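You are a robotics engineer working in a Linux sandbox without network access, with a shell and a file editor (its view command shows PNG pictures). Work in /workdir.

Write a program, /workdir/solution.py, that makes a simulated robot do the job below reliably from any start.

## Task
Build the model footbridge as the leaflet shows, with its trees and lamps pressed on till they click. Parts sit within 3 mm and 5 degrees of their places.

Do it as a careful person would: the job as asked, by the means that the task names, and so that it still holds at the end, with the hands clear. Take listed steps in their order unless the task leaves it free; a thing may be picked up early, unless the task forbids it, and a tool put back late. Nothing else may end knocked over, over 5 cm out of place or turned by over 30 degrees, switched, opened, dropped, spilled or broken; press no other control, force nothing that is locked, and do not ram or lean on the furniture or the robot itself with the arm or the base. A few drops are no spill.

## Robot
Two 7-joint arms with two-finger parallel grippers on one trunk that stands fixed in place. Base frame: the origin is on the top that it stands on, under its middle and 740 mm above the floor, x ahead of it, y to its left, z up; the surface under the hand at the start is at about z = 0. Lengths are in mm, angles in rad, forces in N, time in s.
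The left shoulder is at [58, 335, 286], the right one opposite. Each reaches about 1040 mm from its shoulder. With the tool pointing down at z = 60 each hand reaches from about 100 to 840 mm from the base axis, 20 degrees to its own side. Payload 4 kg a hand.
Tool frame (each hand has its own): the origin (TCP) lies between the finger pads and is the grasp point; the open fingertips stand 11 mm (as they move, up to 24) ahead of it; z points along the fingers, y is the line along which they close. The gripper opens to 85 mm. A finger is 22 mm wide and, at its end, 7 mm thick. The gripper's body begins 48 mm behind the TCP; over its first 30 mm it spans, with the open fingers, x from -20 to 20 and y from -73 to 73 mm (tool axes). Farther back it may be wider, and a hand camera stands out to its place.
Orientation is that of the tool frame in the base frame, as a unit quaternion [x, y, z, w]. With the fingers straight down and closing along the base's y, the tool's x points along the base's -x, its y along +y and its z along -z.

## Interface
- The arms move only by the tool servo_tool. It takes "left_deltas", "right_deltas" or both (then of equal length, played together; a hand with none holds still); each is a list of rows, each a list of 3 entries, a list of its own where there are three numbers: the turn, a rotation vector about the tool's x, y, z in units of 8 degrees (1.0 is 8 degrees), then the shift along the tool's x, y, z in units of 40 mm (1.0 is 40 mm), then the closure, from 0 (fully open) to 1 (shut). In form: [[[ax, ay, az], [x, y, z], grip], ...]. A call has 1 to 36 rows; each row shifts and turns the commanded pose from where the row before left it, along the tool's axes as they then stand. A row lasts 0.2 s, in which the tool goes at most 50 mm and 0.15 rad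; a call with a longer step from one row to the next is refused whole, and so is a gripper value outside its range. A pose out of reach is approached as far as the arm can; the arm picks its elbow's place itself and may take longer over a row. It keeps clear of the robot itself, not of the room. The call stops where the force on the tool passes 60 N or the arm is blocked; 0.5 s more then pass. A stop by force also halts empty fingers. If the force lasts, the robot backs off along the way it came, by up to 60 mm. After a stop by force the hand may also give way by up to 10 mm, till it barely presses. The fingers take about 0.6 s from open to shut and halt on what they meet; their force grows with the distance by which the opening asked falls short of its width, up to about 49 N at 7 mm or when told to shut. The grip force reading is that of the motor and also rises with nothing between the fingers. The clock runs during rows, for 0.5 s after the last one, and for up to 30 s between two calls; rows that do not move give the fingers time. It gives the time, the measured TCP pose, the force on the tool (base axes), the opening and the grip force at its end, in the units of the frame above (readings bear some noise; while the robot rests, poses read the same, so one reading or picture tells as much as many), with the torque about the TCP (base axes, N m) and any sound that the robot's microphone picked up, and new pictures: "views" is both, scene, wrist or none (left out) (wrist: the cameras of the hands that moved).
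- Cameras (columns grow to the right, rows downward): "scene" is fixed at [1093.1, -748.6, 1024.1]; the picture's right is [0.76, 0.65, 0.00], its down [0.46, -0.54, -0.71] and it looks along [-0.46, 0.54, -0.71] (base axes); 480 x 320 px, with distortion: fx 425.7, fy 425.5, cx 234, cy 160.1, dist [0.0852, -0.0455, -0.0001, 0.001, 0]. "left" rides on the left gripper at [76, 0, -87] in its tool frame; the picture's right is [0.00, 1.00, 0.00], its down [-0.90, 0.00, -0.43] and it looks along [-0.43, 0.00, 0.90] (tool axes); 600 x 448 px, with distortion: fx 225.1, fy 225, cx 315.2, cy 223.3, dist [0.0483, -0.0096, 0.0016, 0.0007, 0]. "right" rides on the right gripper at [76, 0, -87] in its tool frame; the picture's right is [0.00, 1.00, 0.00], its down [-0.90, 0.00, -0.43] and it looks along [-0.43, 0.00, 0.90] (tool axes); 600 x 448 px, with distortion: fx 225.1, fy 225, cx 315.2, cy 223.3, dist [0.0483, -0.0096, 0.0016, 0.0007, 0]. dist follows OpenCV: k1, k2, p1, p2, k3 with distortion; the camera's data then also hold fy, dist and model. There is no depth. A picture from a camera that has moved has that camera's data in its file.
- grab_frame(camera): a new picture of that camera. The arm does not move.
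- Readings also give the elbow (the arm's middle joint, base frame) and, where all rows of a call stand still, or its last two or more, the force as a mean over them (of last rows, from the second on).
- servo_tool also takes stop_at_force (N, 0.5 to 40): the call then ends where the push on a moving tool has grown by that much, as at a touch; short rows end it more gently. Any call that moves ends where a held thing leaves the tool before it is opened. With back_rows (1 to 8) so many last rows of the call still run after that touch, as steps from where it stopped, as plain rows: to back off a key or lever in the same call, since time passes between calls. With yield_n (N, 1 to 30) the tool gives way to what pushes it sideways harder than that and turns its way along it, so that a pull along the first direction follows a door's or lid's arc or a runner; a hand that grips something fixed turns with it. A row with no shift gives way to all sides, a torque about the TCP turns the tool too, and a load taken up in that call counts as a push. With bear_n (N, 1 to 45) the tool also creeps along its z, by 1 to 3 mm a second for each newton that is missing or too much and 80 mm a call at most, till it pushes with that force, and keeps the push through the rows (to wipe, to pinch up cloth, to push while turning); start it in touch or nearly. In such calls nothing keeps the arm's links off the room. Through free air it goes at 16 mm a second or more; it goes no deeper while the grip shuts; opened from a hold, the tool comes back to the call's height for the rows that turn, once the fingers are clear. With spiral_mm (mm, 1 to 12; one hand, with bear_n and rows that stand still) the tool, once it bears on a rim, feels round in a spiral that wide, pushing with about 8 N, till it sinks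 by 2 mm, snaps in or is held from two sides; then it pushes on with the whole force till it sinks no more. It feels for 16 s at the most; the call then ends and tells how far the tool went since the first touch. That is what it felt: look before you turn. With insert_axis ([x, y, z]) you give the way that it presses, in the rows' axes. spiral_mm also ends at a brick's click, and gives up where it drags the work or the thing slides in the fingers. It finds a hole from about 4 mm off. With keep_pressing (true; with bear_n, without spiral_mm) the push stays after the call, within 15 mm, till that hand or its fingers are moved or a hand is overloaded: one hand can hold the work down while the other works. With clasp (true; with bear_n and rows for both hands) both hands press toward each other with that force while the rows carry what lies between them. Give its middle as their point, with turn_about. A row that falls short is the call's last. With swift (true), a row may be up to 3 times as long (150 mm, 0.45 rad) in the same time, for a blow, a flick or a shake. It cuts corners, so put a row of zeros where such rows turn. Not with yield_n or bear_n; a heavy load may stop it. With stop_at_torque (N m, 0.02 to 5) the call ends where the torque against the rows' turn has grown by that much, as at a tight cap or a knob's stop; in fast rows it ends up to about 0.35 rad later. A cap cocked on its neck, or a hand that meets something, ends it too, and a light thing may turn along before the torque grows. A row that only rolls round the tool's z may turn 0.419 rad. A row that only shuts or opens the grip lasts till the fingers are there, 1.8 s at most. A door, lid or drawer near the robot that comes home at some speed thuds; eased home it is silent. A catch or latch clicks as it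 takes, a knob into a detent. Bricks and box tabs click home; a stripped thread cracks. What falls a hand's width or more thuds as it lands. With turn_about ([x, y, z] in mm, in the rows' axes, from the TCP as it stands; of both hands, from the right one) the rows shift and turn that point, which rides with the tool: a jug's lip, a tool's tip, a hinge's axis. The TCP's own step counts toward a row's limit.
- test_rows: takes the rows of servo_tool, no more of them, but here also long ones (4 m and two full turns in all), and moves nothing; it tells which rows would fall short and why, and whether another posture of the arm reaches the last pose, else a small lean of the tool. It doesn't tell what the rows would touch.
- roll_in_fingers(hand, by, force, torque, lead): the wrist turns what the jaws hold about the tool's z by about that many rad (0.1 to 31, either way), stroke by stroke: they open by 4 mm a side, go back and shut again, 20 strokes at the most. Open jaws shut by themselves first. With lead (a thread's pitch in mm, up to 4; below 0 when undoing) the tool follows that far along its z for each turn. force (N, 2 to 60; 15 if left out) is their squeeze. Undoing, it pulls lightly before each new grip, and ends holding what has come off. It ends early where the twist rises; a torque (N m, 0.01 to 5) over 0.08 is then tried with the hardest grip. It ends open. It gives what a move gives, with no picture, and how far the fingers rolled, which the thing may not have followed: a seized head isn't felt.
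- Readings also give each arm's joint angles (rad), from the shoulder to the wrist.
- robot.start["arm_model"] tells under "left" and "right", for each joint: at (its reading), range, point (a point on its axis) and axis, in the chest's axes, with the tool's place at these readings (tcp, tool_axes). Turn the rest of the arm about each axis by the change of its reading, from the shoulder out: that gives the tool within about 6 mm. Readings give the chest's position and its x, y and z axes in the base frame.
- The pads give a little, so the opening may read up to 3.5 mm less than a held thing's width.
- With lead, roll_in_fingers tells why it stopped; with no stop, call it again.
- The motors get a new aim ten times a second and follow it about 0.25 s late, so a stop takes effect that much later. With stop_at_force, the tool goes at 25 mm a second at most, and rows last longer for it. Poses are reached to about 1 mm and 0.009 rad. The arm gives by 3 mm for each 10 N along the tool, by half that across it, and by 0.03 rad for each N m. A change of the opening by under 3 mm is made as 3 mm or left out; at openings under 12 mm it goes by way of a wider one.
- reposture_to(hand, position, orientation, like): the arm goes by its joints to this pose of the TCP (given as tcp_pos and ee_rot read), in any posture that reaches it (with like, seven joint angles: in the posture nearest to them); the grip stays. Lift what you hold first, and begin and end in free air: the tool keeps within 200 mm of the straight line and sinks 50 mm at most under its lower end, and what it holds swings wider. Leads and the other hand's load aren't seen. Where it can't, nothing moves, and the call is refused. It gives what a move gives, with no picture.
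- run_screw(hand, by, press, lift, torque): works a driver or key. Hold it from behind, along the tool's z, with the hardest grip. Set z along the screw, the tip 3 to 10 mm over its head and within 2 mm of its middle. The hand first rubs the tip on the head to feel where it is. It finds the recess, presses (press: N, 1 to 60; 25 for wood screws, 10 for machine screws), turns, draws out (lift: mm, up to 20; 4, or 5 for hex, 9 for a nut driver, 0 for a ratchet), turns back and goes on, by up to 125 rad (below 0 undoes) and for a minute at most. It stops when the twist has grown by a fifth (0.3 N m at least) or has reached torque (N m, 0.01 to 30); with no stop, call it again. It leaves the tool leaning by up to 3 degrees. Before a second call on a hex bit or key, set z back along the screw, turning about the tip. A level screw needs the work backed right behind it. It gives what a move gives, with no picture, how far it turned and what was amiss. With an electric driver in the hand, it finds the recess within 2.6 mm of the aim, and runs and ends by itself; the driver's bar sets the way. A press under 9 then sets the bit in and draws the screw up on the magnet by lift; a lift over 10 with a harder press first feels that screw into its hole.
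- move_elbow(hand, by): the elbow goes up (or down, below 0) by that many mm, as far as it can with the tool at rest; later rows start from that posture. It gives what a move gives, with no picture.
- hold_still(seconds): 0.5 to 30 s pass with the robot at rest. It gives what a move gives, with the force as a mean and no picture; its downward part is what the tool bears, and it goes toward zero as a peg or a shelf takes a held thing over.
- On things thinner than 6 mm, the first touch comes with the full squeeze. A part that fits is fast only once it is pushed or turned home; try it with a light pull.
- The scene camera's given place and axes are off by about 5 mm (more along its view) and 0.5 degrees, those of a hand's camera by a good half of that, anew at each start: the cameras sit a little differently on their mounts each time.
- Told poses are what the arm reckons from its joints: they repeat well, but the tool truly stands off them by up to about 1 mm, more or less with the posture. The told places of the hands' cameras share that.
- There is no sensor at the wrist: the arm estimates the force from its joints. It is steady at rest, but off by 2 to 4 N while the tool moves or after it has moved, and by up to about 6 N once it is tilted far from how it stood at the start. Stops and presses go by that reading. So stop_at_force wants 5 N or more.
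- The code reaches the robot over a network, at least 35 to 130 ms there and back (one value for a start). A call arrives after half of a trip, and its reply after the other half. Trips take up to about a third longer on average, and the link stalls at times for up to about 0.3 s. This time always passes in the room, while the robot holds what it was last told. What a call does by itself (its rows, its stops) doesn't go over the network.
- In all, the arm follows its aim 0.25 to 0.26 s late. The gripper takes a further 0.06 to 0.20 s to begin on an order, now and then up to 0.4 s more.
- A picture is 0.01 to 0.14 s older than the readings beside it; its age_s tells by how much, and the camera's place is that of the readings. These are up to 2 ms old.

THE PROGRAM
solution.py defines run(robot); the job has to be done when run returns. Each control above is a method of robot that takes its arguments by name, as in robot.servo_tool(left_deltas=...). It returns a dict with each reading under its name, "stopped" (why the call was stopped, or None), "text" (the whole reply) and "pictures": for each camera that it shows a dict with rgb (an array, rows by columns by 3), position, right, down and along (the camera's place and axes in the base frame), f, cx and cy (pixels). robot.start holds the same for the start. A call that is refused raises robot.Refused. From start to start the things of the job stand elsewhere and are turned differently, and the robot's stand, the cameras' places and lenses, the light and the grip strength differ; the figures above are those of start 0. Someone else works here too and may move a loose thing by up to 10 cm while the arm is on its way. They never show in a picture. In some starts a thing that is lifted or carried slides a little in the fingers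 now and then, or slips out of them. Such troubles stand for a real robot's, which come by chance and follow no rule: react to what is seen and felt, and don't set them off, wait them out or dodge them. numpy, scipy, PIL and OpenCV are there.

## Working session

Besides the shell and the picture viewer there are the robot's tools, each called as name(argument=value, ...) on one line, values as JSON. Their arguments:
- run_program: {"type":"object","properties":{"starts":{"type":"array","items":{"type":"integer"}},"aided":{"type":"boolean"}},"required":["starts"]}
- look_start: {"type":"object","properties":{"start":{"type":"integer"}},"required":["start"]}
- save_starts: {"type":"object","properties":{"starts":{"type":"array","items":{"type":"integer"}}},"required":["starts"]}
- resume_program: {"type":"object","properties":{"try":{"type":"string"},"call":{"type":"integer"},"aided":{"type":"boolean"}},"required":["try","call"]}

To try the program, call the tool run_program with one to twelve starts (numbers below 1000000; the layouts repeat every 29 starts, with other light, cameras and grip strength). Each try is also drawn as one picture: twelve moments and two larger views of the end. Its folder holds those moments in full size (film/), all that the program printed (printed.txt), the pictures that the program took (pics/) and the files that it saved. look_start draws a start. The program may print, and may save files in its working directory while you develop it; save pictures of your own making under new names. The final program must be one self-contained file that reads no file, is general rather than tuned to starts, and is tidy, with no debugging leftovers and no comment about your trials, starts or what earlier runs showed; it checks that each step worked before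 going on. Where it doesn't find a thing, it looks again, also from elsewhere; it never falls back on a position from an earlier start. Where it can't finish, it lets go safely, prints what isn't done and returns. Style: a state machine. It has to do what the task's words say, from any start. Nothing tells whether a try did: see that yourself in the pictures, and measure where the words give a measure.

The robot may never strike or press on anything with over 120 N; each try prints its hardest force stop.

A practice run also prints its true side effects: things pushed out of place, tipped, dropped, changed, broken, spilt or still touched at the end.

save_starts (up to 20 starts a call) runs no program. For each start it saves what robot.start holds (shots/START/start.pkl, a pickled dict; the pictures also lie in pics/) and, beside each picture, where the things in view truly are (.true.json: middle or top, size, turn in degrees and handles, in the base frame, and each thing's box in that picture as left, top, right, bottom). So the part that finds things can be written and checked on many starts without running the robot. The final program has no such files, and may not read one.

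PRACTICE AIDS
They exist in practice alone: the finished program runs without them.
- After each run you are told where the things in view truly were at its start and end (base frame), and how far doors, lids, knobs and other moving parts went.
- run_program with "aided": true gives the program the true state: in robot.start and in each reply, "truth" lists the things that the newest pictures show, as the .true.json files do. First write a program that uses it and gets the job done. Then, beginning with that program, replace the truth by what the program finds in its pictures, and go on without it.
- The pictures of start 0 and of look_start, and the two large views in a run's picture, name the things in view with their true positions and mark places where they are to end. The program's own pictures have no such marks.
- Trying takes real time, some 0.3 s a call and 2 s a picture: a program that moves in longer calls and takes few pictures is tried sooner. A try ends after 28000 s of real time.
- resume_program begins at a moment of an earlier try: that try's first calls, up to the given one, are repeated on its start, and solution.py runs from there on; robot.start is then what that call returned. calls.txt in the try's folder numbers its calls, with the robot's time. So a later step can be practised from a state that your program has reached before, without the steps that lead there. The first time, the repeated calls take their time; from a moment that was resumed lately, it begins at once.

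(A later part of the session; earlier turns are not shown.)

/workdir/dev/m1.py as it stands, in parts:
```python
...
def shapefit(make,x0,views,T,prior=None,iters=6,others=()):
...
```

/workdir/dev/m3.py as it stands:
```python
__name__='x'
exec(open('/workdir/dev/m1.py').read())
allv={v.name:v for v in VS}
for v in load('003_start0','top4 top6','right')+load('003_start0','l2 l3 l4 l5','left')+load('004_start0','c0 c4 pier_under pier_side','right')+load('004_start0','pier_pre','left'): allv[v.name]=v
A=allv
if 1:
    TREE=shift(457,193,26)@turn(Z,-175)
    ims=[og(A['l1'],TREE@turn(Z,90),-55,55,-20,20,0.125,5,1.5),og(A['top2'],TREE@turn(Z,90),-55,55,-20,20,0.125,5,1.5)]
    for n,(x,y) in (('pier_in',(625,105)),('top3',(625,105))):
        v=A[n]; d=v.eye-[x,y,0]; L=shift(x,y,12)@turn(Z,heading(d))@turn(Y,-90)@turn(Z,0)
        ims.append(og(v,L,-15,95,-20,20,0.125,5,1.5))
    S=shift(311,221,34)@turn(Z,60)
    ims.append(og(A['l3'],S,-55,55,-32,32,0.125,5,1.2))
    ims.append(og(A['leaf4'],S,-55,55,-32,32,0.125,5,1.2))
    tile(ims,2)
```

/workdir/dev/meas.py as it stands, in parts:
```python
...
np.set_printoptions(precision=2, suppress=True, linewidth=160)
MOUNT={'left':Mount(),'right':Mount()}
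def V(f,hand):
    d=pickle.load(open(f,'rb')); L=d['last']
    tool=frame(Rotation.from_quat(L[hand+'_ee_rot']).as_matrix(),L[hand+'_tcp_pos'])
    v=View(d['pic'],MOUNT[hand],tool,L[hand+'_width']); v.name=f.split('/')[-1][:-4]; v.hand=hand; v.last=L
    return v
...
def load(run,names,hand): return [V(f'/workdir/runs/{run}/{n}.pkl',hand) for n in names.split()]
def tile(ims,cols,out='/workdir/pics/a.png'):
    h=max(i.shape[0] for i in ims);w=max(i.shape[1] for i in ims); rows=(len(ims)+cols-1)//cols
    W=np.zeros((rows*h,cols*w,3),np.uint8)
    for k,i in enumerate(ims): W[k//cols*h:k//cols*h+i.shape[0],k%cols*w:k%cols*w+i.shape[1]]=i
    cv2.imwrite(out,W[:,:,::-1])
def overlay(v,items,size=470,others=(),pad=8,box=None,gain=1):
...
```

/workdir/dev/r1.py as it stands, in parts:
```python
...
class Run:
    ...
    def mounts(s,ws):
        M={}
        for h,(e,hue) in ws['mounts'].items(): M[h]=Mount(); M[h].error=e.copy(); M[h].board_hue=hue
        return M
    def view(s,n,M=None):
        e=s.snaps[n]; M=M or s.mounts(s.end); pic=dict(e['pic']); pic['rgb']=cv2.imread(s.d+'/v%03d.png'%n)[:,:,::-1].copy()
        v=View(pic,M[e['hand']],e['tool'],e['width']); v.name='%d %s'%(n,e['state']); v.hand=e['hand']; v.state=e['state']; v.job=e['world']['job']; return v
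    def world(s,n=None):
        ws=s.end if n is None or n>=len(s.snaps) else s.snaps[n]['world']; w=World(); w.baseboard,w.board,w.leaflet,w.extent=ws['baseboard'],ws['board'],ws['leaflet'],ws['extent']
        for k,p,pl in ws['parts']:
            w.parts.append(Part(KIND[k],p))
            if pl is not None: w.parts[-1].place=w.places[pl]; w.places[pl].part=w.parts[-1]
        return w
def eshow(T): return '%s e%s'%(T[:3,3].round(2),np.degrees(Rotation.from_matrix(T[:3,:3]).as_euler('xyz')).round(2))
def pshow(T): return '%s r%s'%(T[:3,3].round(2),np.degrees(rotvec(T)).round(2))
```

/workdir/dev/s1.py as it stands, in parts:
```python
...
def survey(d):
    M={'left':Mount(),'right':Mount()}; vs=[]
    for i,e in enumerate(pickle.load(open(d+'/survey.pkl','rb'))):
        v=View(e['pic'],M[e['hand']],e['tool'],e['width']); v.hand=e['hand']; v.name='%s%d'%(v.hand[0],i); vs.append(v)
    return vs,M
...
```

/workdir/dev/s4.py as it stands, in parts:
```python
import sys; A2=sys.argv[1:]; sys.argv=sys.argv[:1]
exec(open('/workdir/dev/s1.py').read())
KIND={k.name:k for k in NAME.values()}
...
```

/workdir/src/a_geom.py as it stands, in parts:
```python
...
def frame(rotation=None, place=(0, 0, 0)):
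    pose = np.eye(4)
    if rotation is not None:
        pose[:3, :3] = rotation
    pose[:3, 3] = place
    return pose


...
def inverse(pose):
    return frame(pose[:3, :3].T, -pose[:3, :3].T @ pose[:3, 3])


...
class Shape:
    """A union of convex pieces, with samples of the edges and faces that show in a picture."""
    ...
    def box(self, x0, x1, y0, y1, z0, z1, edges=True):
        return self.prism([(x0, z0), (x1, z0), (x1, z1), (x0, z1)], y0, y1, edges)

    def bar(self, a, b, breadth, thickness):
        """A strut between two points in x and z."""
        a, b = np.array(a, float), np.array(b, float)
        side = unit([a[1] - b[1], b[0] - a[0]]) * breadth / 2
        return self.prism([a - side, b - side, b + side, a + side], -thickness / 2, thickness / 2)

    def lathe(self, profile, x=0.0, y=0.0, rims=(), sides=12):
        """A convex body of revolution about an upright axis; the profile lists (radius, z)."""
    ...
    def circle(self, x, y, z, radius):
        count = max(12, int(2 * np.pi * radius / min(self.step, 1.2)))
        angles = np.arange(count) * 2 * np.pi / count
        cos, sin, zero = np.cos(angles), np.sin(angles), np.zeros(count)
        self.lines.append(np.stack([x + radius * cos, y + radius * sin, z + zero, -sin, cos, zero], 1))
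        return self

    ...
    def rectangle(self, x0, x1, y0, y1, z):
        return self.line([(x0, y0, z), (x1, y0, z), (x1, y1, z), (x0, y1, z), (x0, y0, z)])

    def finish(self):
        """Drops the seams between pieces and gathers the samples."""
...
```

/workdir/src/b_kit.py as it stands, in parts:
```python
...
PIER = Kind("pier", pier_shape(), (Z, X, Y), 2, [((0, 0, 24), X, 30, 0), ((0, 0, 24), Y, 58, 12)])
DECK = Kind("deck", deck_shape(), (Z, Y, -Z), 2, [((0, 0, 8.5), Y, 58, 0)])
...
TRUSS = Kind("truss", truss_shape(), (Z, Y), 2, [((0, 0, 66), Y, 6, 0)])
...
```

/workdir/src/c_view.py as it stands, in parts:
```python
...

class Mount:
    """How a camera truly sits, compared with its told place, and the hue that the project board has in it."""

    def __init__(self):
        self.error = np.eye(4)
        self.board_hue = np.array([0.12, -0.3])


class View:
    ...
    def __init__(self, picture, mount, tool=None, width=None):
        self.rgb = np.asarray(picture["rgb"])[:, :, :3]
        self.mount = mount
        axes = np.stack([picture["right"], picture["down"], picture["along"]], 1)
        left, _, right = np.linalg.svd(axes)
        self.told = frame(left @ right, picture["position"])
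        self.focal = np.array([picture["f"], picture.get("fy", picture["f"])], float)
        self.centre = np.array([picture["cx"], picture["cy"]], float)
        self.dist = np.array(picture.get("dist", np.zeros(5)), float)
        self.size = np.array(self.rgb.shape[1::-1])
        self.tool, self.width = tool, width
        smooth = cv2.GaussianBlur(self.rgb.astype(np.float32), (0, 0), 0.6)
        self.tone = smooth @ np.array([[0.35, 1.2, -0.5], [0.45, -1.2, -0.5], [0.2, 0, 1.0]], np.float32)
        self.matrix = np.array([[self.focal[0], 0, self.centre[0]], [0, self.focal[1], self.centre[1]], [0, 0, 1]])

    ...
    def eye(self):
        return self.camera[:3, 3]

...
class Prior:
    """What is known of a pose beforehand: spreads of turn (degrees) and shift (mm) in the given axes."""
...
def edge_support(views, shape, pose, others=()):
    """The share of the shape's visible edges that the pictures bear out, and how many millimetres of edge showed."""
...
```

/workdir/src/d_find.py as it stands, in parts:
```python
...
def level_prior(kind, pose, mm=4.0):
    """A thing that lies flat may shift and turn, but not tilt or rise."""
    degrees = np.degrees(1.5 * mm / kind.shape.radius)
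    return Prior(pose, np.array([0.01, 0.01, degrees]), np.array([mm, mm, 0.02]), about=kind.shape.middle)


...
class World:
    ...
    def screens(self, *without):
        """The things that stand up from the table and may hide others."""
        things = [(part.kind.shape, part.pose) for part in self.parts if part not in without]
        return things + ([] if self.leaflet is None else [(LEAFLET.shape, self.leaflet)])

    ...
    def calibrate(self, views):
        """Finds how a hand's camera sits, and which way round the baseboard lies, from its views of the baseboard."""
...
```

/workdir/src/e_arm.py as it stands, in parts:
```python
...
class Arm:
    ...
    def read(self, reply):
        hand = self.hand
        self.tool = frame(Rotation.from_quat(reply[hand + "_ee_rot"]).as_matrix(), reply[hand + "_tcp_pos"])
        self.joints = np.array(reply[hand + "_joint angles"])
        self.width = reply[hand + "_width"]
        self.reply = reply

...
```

```bash
cd /workdir && cat dev/ba.py dev/m4.py | head -90; python3 - <<'E'
import sys
sys.argv=['x']
exec(open('/workdir/dev/r1.py').read())
r=Run('007_start0')
print(' '.join('%d:%s/%s/%s'%(i,e['hand'][0],e['state'][:3],(e['world']['job'] or {}).get('kind','')[:5]) for i,e in enumerate(r.snaps)))
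E
```

```text
exec(open('/workdir/dev/meas.py').read())
VR=load('003_start0','v0 leaf1 leaf2 leaf4 top0 top1 top2 top3 top5','right')+load('004_start0','c1 c3 g90_0 g180_0 c2 c4','right')
VL=load('003_start0','l0 l1 l5','left')+load('004_start0','own180_85 own90_85 own135_0 own270_85 pier_in own90_34','left')
sh=baseboard_shape()
for z in (12,14,16):
  BASE=shift(455,-70,z)@turn(Z,90)
  for VS in (VR,VL):
    VS[0].mount.error=np.eye(4)
    T=fit(VS,sh,BASE,Prior(BASE,[.02,.02,.2],[1,1,.01]),(14,10,7,5,3,2,2),calibrate=True)
    print(z,show(T),show(VS[0].mount.error),edge_support(VS,sh,T))

pickle.dump({k:m.error for k,m in MOUNT.items()},open('/workdir/dev/mount0.pkl','wb'))
S=shift(525,-70,0)@turn(Z,90)@turn(X,90)
ims=[og(VR[7],S,-100,100,0,40,0.12,4,2)]
S=shift(455,-270,0)@turn(X,90)
ims+=[og(VR[9],S,-100,100,0,40,0.12,4,2)]
tile(ims,1)
__name__='x'
exec(open('/workdir/dev/m3.py').read().split('if 1:')[0])
def mktree(p):
    r0,z1,r2,z2,rt,z3,*c=p
    zs=[z3,33,41,51,62,72,81,90]
    return Shape(1).lathe([(r0,0),(r0,z1),(r2,z2)],rims=(0,1),sides=24).lathe([(rt,z2),(rt-.4,z3+1)],sides=24).lathe(list(zip(c,zs)),rims=(7,),sides=24).finish()
T0=shift(457,193,26)@turn(Z,-85)@turn(Y,90)@shift(0,0,-45)
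vs=[A[n] for n in 'l1 top2 l2 l0 pier_in'.split()]
x0=[11,12,5,17,4,27,6,11.5,14.5,15.3,14.5,12,8,2.5]
T0=fit(vs,mktree(x0),T0,Prior(T0,5,3),(8,5,3,2))
x,T=shapefit(mktree,x0,vs,T0,Prior(T0,5,3),iters=8); s=mktree(x); print('tree',x,show(T),edge_support(vs,s,T))
ims=[overlay(v,[(s,T)],460,gain=1.3) for v in vs[:3]]
def mklamp(p):
    r0,z1,z2,rp,z3,r3,z4,r4,r5,r6,z6=p
    return Shape(1).lathe([(r0,0),(r0,z1),(rp+.5,z2)],rims=(0,1),sides=24).lathe([(rp,z2),(rp,z3)],sides=24).lathe([(r3,z3),(r4,z4)],rims=(0,),sides=24).lathe([(r5,z4),(r6,z6)],rims=(0,1),sides=24).finish()
x0=[9,15,22,2.5,64,5,78,7,8,2,84]
for y in (105,160):
  T0=shift(625,y,12)
  vs=[A[n] for n in 'pier_in top4 l5 l0 top3 c3'.split()]
  x,T=shapefit(mklamp,x0,vs,T0,Prior(T0,.3,.5),iters=8); s=mklamp(x); print('lamp',x,show(T),edge_support(vs,s,T))
ims+=[overlay(v,[(s,T)],460,gain=1.3) for v in vs[:1]]
def mkpier(p):
    a,z1,z2,h,r,b=p
    s=Shape(1.5).box(-15,15,-29,29,z2,h).box(-15+a,15-a,-29+a,29-a,z1,z2).box(-15+b,15-b,-29+b,29-b,0,z1)
    s.lathe([(3,h),(3,46),(2,48)],rims=(2,),sides=24)
    return s.circle(0,17,0,r).circle(0,-17,0,r).finish()
x0=[1,12,31,36,3.6,0.3]
T0=shift(519,297,12)@turn(Z,95); vs=[A[n] for n in 'l1 l2 l4 l0'.split()]
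x,T=shapefit(mkpier,x0,vs,T0,Prior(T0,1,1),iters=8); s=mkpier(x); print('pier',x,show(T),edge_support(vs,s,T))
ims+=[overlay(v,[(s,T)],460,gain=1.3) for v in vs[:2]]
v=A['pier_under']; L=v.last; TL=frame(Rotation.from_quat(L['left_ee_rot']).as_matrix(),L['left_tcp_pos'])
T0=TL@shift(0,0,41)@turn(X,180)@turn(Z,90)
T0=fit([v],s,T0,Prior(T0,3,3),(8,5,3,2))
x,T=shapefit(mkpier,x,[v],T0,Prior(T0,2,2),iters=8); s=mkpier(x); print('pier',x,show(inverse(TL)@T),edge_support([v],s,T))
ims+=[overlay(v,[(s,T)],460,gain=1.3)]
def mkbeam(p):
    y,r,h=p
    return Shape(1).box(-7,7,-29,29,0,h).circle(0,y,h,r).circle(0,-y,h,r).finish()
T0=shift(405,-334,12)@turn(Z,140); vs=[A[n] for n in 'top6 top0 c1 top5'.split()]
x,T=shapefit(mkbeam,[22,2.7,9],vs,T0,Prior(T0,1,1),iters=8); s=mkbeam(x); print('beam',x,show(T),edge_support(vs,s,T))
ims+=[overlay(v,[(s,T)],460) for v in vs[:1]]
def mkdeck(p):
    a,b,c,r,x=p
    s=Shape(2).box(-125,125,-29,29,0,15).circle(x,0,15,r).circle(-x,0,15,r)
    for g in(-1,1): s.paint([(-c,g*a,15),(c,g*a,15),(c,g*b,15),(-c,g*b,15),(-c,g*a,15)])
    return s.finish()
T0=shift(610,-70,12)@turn(Z,90); vs=[A[n] for n in 'top3 c3 c2 c4'.split()]
x,T=shapefit(mkdeck,[18,26,119.5,3.6,105],vs,T0,Prior(T0,1,1),iters=8); s=mkdeck(x); print('deck',x,show(T),edge_support(vs,s,T))
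ims+=[overlay(A['c3'],[(s,T)],460,box=(318,240,55),gain=1.5),overlay(A['c4'],[(s,T)],460,box=(320,255,55),gain=1.5),overlay(A['top4'],[(s,T)],460,box=(430,170,55),gain=1.5)]
def mkstair(p):
    s=Shape(1.5)
    for i in range(6): s.box(-30+10*i,30,-17,17,8.5*i,8.5*i+8.5)
    return s.circle(p[0],0,0,p[2]).circle(p[1],0,0,p[3]).finish()
T0=shift(311,221,17)@turn(Z,60)@turn(X,-90)@shift(0,0,-25.5); vs=[A[n] for n in 'leaf4 l3 l1'.split()]
T0=fit(vs,mkstair([20,-8,3.6,3.6]),T0,Prior(T0,2,2))
x,T=shapefit(mkstair,[20,-8,3.6,3.6],vs,T0,Prior(T0,1,1),iters=8); s=mkstair(x); print('stair',x,show(T),edge_support(vs,s,T))
ims+=[overlay(v,[(s,T)],460) for v in vs[:1]]
tile(ims,4)
0:r/loc/ 1:l/loc/ 2:r/sur/ 3:r/sur/ 4:r/sur/ 5:r/sur/ 6:r/sur/ 7:r/sur/ 8:r/sur/ 9:r/sur/ 10:r/sur/ 11:l/sur/ 12:l/sur/ 13:l/sur/ 14:l/sur/ 15:l/sur/ 16:l/sur/ 17:l/sur/ 18:l/sur/ 19:l/app/pier 20:l/ali/pier 21:l/ali/pier 22:l/che/pier 23:l/app/pier 24:l/ali/pier 25:l/ali/pier 26:l/che/pier 27:r/app/deck 28:r/ali/deck 29:r/ali/deck 30:r/ali/deck 31:r/che/deck 32:l/app/stair 33:l/ali/stair 34:l/ali/stair 35:l/ali/stair 36:l/che/stair 37:r/app/stair 38:r/ali/stair 39:r/ali/stair 40:r/ali/stair 41:r/che/stair 42:l/app/stair 43:l/ali/stair 44:l/ali/stair 45:l/che/stair 46:l/app/stair 47:l/ali/stair 48:l/ali/stair 49:l/ali/stair 50:l/ali/stair 51:l/ali/stair 52:l/che/stair 53:r/app/truss 54:r/ali/truss 55:r/ali/truss 56:r/ali/truss 57:r/che/truss 58:r/app/truss 59:r/ali/truss 60:r/ali/truss 61:r/ali/truss 62:r/che/truss 63:r/app/cross 64:r/ali/cross 65:r/ali/cross 66:r/ali/cross 67:r/che/cross 68:r/app/cross 69:r/ali/cross 70:r/ali/cross 71:r/ali/cross 72:r/che/cross 73:r/app/cross 74:r/ali/cross 75:r/ali/cross 76:r/che/cross 77:r/app/cross 78:r/ali/cross 79:r/ali/cross 80:r/che/cross 81:r/app/cross 82:r/ali/cross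 83:r/ali/cross 84:r/ali/cross 85:r/che/cross 86:r/app/cross 87:r/ali/cross 88:r/ali/cross 89:r/ali/cross 90:r/ali/cross 91:r/ali/cross 92:r/ali/cross 93:r/che/cross 94:r/app/cross 95:r/ali/cross 96:r/ali/cross 97:r/ali/cross 98:r/che/cross 99:r/app/cross 100:r/sea/cross 101:r/sea/cross 102:r/sea/cross 103:r/sea/cross 104:r/app/cross 105:r/ali/cross 106:r/ali/cross 107:r/ali/cross 108:r/che/cross 109:r/app/cross 110:r/ali/cross 111:r/ali/cross 112:r/ali/cross 113:r/che/cross 114:r/app/cross 115:r/ali/cross 116:r/ali/cross 117:r/ali/cross 118:r/ali/cross 119:r/ali/cross 120:r/ali/cross 121:r/ali/cross 122:r/ali/cross 123:r/ali/cross
```

```bash
cd /workdir && python3 - <<'E'
import re
p='src/c_view.py'; s=open(p).read()
old=s[s.index('class Mount:'):s.index('        self.focal = np.array')]
new='''def told_pose(picture):
    left, _, right = np.linalg.svd(np.stack([picture["right"], picture["down"], picture["along"]], 1))
    return frame(left @ right, picture["position"])


class Mount:
    """How a camera is told to sit on its carrier, how far it is off that, and the project board's hue in it."""

    def __init__(self, picture, tool=np.eye(4)):
        self.told = inverse(tool) @ told_pose(picture)
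        self.error = np.eye(4)
        self.board_hue = np.array([0.12, -0.3])


class View:
    """One picture with its camera; tool and width tell where the camera's own gripper is."""

    def __init__(self, picture, mount, tool=None, width=None):
        self.rgb = np.asarray(picture["rgb"])[:, :, :3]
        self.mount = mount
        self.told = mount.told if tool is None else tool @ mount.told
'''
s=s.replace(old,new); open(p,'w').write(s)
p='dev/meas.py'; s=open(p).read()
s=s.replace("MOUNT={'left':Mount(),'right':Mount()}\n","")
open(p,'w').write(s)
p='dev/r1.py'; s=open(p).read()
s=s.replace("""        for h,(e,hue) in ws['mounts'].items(): M[h]=Mount(); M[h].error=e.copy(); M[h].board_hue=hue
""","""        for h,(e,hue) in ws['mounts'].items():
            f=[x for x in s.snaps if x['hand']==h][0]; M[h]=Mount(f['pic'],f['tool']); M[h].error=e.copy(); M[h].board_hue=hue
""")
open(p,'w').write(s)
p='dev/s1.py'; s=open(p).read()
s=s.replace("""    M={'left':Mount(),'right':Mount()}; vs=[]
    for i,e in enumerate(pickle.load(open(d+'/survey.pkl','rb'))):
""","""    M={}; vs=[]
    for i,e in enumerate(pickle.load(open(d+'/survey.pkl','rb'))):
        if e['hand'] not in M: M[e['hand']]=Mount(e['pic'],e['tool'])
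""")
open(p,'w').write(s)
E
cat dev/c4.py | head -5; grep -n "def shapefit" -A24 dev/m3.py dev/m2.py dev/m1.py | head -40
```

```text
__name__='x'
exec(open('/workdir/dev/c1.py').read())
COL=dict(path=(255,200,200),board=(230,200,140),table=(110,150,150),water=(0,80,255),grass=(120,255,60),leaf=(0,120,0),wood=(255,120,0),red=(255,0,0),clay=(140,0,160),grey=(235,235,235),black=(0,0,0))
def classes(v):
    E=np.float32([v.evidence[p] for p in PAINTS]); c=np.uint8([COL[p] for p in PAINTS])[E.argmax(0)]; c[E.max(0)<=0.1]=(255,0,255); return c
dev/m1.py:11:def shapefit(make,x0,views,T,prior=None,iters=6,others=()):
dev/m1.py-12-    x=np.array(x0,float)
dev/m1.py-13-    for it in range(iters):
dev/m1.py-14-        reach=[4,3,2,2,2,2,2,2][it]
dev/m1.py-15-        s=make(x)
dev/m1.py-16-        if prior: T=fit(views,s,T,prior,(reach,2),others)
dev/m1.py-17-        A=[];b=[]
dev/m1.py-18-        ss=[make(x+0.1*e) for e in np.eye(len(x))]
dev/m1.py-19-        from scipy.spatial import cKDTree
dev/m1.py-20-        for v in views:
dev/m1.py-21-            P,u,n=visible_edges(v,s,T,others)
dev/m1.py-22-            if len(P)<4: continue
dev/m1.py-23-            off,w=match_edges(v,u,n,reach); w=np.sqrt(w/(1+(off/(.3*reach))**2)**2)
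dev/m1.py-24-            J=[]
dev/m1.py-25-            for s2 in ss:
dev/m1.py-26-                P2,u2,n2=visible_edges(v,s2,T,others)
dev/m1.py-27-                d,i=cKDTree(np.c_[P2,n2**2*3]).query(np.c_[P,n**2*3])
dev/m1.py-28-                j=np.sum((u2[i]-u)*n2[i],1)*np.sign(np.sum(n*n2[i],1))/0.1; w=w*(d<1.3); J.append(j)
dev/m1.py-29-            G=np.einsum('ni,nij->nj',n,v.gradient(carry(T,P)))
dev/m1.py-30-            J=np.array(J).T
dev/m1.py-31-            if prior: J=np.c_[J,np.cross(carry(T,P)-T[:3,3],G),G]
dev/m1.py-32-            A.append(J*w[:,None]);b.append(off*w)
dev/m1.py-33-        A=np.vstack(A);b=np.concatenate(b); H=A.T@A+0.5*np.eye(A.shape[1])
dev/m1.py-34-        if prior: H[-6:,-6:]+=prior.scale.T@prior.scale
dev/m1.py-35-        x+=np.linalg.solve(H,A.T@b)[:len(x)]
```

```bash
cd /workdir && cat > dev/r3.py <<'E'
exec(open('/workdir/dev/r1.py').read())
src=open('/workdir/dev/m1.py').read(); i=src.index('def shapefit'); j=src.index('return',i); exec(src[i:src.index('\n',j)])
r=Run('007_start0'); M=r.mounts(r.end); V={n:r.view(n,M) for n in range(2,100)}
w=r.world(19)
for h,ns in (('right',range(2,11)),('left',range(11,19))):
    w.calibrate([V[n] for n in ns]); print(h,pshow(M[h].error),eshow(w.baseboard))
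E
cat > dev/r4.py <<'E'
exec(open('/workdir/dev/r3.py').read())
def near(w,k,p): return min((q for q in w.parts if q.kind is k),key=lambda q:np.linalg.norm(q.middle-p))
def mkdeck(p):
    a,b,c,rr,x,hw,L=p
    s=Shape('wood').box(-L,L,-hw,hw,0,15).circle(x,0,15,rr).circle(-x,0,15,rr)
    for g in(-1,1): s.rectangle(-c,c,g*a,g*b,15)
    return s.finish()
d=near(w,DECK,[610,-70,20]); ims=[]
for ns in ([27],[2,7,8,9,27,16,17]):
    vs=[V[n] for n in ns]
    x,T=shapefit(mkdeck,[18.2,26.4,119.4,3.6,105,28.5,125],vs,d.pose,level_prior(DECK,d.pose,2),iters=8); s=mkdeck(x); print('deck',x,eshow(T),edge_support(vs,s,T))
ims+=[overlay(V[27],[(s,T)],600,box=(316,215,90),gain=1.3)]
def mkpier(p):
    a,z1,z2,h,b,c,rp,hp,rt=p
    s=Shape('grey',1.5).box(-15+c,15-c,-29+c,29-c,z2,h).box(-15+a,15-a,-29+a,29-a,z1,z2).box(-15+b,15-b,-29+b,29-b,0,z1)
    return s.lathe([(rp,h),(rp,hp-2),(rt,hp)],rims=(2,),sides=6).finish()
for n,pp in ((19,[519,297,36]),(23,[507,213,36])):
    q=near(w,PIER,pp); vs=[V[k] for k in (n,12,13,14,18)]
    x,T=shapefit(mkpier,[1,11,31.5,36,0.01,0.01,3,48,2],vs,q.pose,level_prior(PIER,q.pose,2),iters=8); s=mkpier(x); print('pier',x,eshow(T),edge_support(vs,s,T))
    ims+=[overlay(V[n],[(s,T)],600,gain=1.1)]
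tile(ims,3)
E
python3 dev/r4.py
```

```text
right [-1.08 -1.34 -1.35] r[-0.16 -0.3   0.03] [455.05 -69.75  28.  ] e[-0.01  0.   90.08]
left [ 1.7  1.6 -9.3] r[ 0.06 -0.02 -0.03] [454.85 -70.01  28.  ] e[-0.01 -0.   90.01]
deck [ 18.15  26.67 120.71   3.68 105.51  28.69 125.  ] [610.25 -69.52  12.01] e[ 0.    0.   89.97] (np.float64(0.7817722768938378), 1530.0)
deck [ 18.16  26.66 119.59   3.51 105.47  28.81 125.03] [610.32 -69.75  12.03] e[ 0.    0.01 90.04] (np.float64(0.7440287390058288), 8724.0)
pier [ 0.07 10.23 32.36 36.09  0.14  0.06  2.88 48.38  2.14] [518.85 296.96  12.  ] e[ -0.    -0.   -84.99] (np.float64(0.6168112090857459), 2130.0)
pier [ 0.19 10.48 32.86 36.71  0.25  0.04  2.89 48.68  2.3 ] [505.92 212.91  12.  ] e[  -0.    -0.  -173.7] (np.float64(0.6410846229919923), 2206.5)
```

View /workdir/pics/a.png

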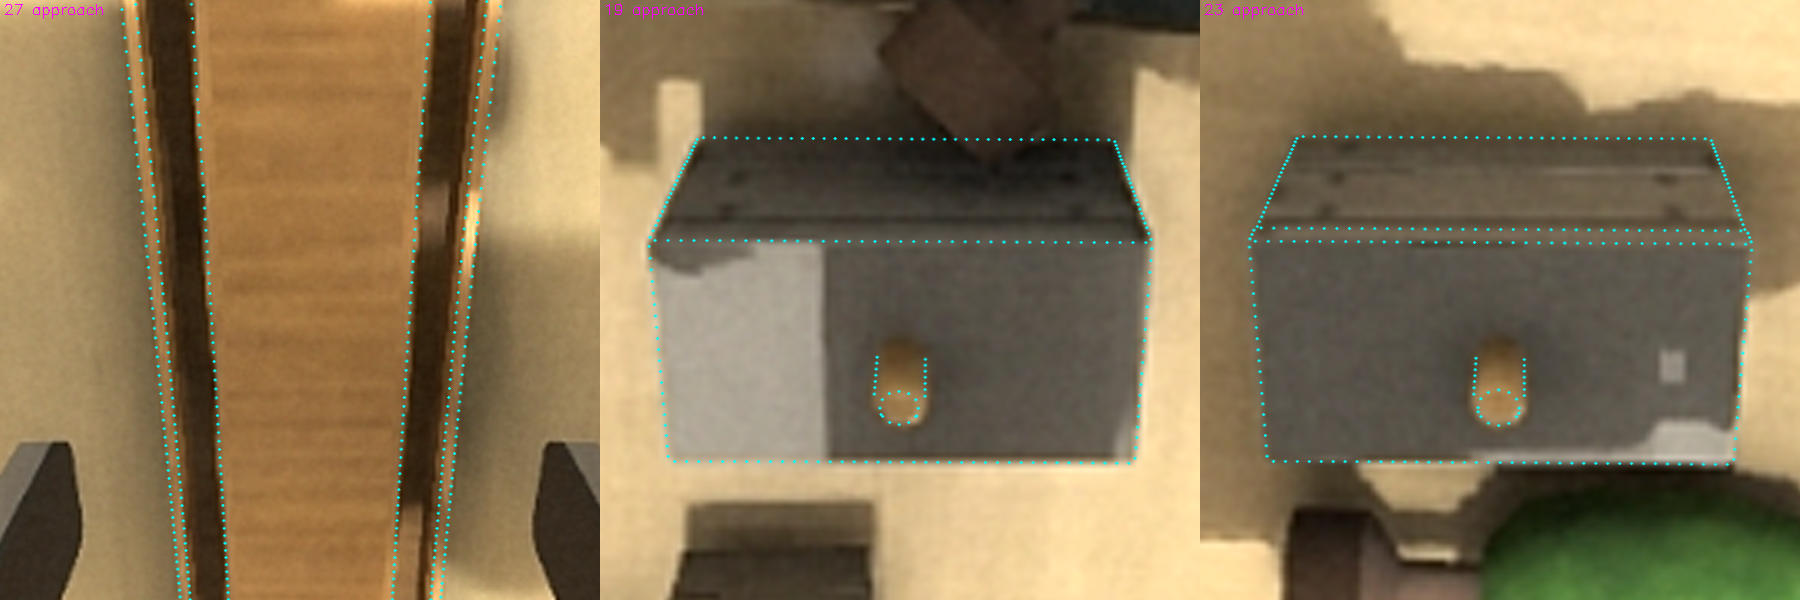

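```bash
cd /workdir && cat > dev/r4.py <<'E'
exec(open('/workdir/dev/r3.py').read())
def near(w,k,p): return min((q for q in w.parts if q.kind is k),key=lambda q:np.linalg.norm(q.middle-p))
def mktruss(p):
    a,z0,z1,b,z2,z3,px,ph,pr,t=p
    shape = Shape("red").box(-a, a, -t, t, z0, z1).box(-b, b, -t, t, z2, z3)
    for x in (-78, -39, 0, 39, 78): shape.bar((x, 16), (x, 68), 4, 4)
    for end in (-1, 1):
        shape.bar((115.5 * end, 13), (81 * end, 70), 6, 5.4)
        for x in (0, 39): shape.bar(((x - 1) * end, 14), ((x + 40) * end, 70), 3, 3)
    for x in (-px, 0, px): shape.lathe([(pr,z3),(pr,ph-1),(pr-.7,ph)],x,0,(2,),6)
    return shape.finish()
ims=[]; x0=[118,2,17,83,67,76,70,85,2,3]
w2=r.world(63); ts=[q for q in w2.parts if q.kind is TRUSS]
for q in ts:
    vs=[V[k] for k in (57,62,63,64,67,68,73,77,81)if k>57 or q is ts[0] and 0]; scr=w2.screens(q)
    P=w.baseboard@q.place.pose
    x,T=shapefit(mktruss,x0,vs,q.pose,Prior(q.pose,[1,.1,.3],[2,2,.01]),iters=6,others=scr); s=mktruss(x); print('truss',x,eshow(inverse(w.baseboard)@T),edge_support(vs,s,T,scr))
ims+=[overlay(V[62],[(s,T)],600,others=scr,box=(316,260,110),gain=1.2),overlay(V[57],[(s,T)],600,others=scr,box=(316,240,110),gain=1.2)]
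q=near(w,TRUSS,[505,-380,55]); vs=[V[k] for k in (3,4,5,6,53)]
x,T=shapefit(mktruss,x0,vs,q.pose,Prior(q.pose,[1,.1,.3],[2,2,.01]),iters=6,others=w.screens(q)); s=mktruss(x); print('truss',x,eshow(T),edge_support(vs,s,T))
ims+=[overlay(V[53],[(s,T)],600,box=(316,250,110),gain=1.2)]
for n in (64,65,67): ims.append(overlay(V[n],[(p.kind.shape,p.pose) for p in ts],600,box=(316,270,90),gain=1.0))
tile(ims,3)
E
python3 dev/r4.py
```

```text
right [-1.08 -1.34 -1.35] r[-0.16 -0.3   0.03] [455.05 -69.75  28.  ] e[-0.01  0.   90.08]
left [ 1.7  1.6 -9.3] r[ 0.06 -0.02 -0.03] [454.85 -70.01  28.  ] e[-0.01 -0.   90.01]
truss [117.47   2.    16.04  83.31  74.09  74.16  70.1   84.59   2.04   2.99] [  0.83 -23.35  40.94] e[0.44 0.5  0.05] (np.float64(0.5032325002436804), 15266.0)
truss [118.49   2.    17.43  82.77  67.68  76.52  70.03  84.8    2.12   2.93] [ 1.8 20.8 40.4] e[ 0.04 -0.18 -0.09] (np.float64(0.5449534070268937), 11546.0)
truss [117.94   2.6   17.46  82.97  67.07  76.41  70.19  85.19   1.96   2.99] [ 505.2  -380.1    12.01] e[-0.16 -0.    0.02] (np.float64(0.6894311285615947), 11468.0)
```

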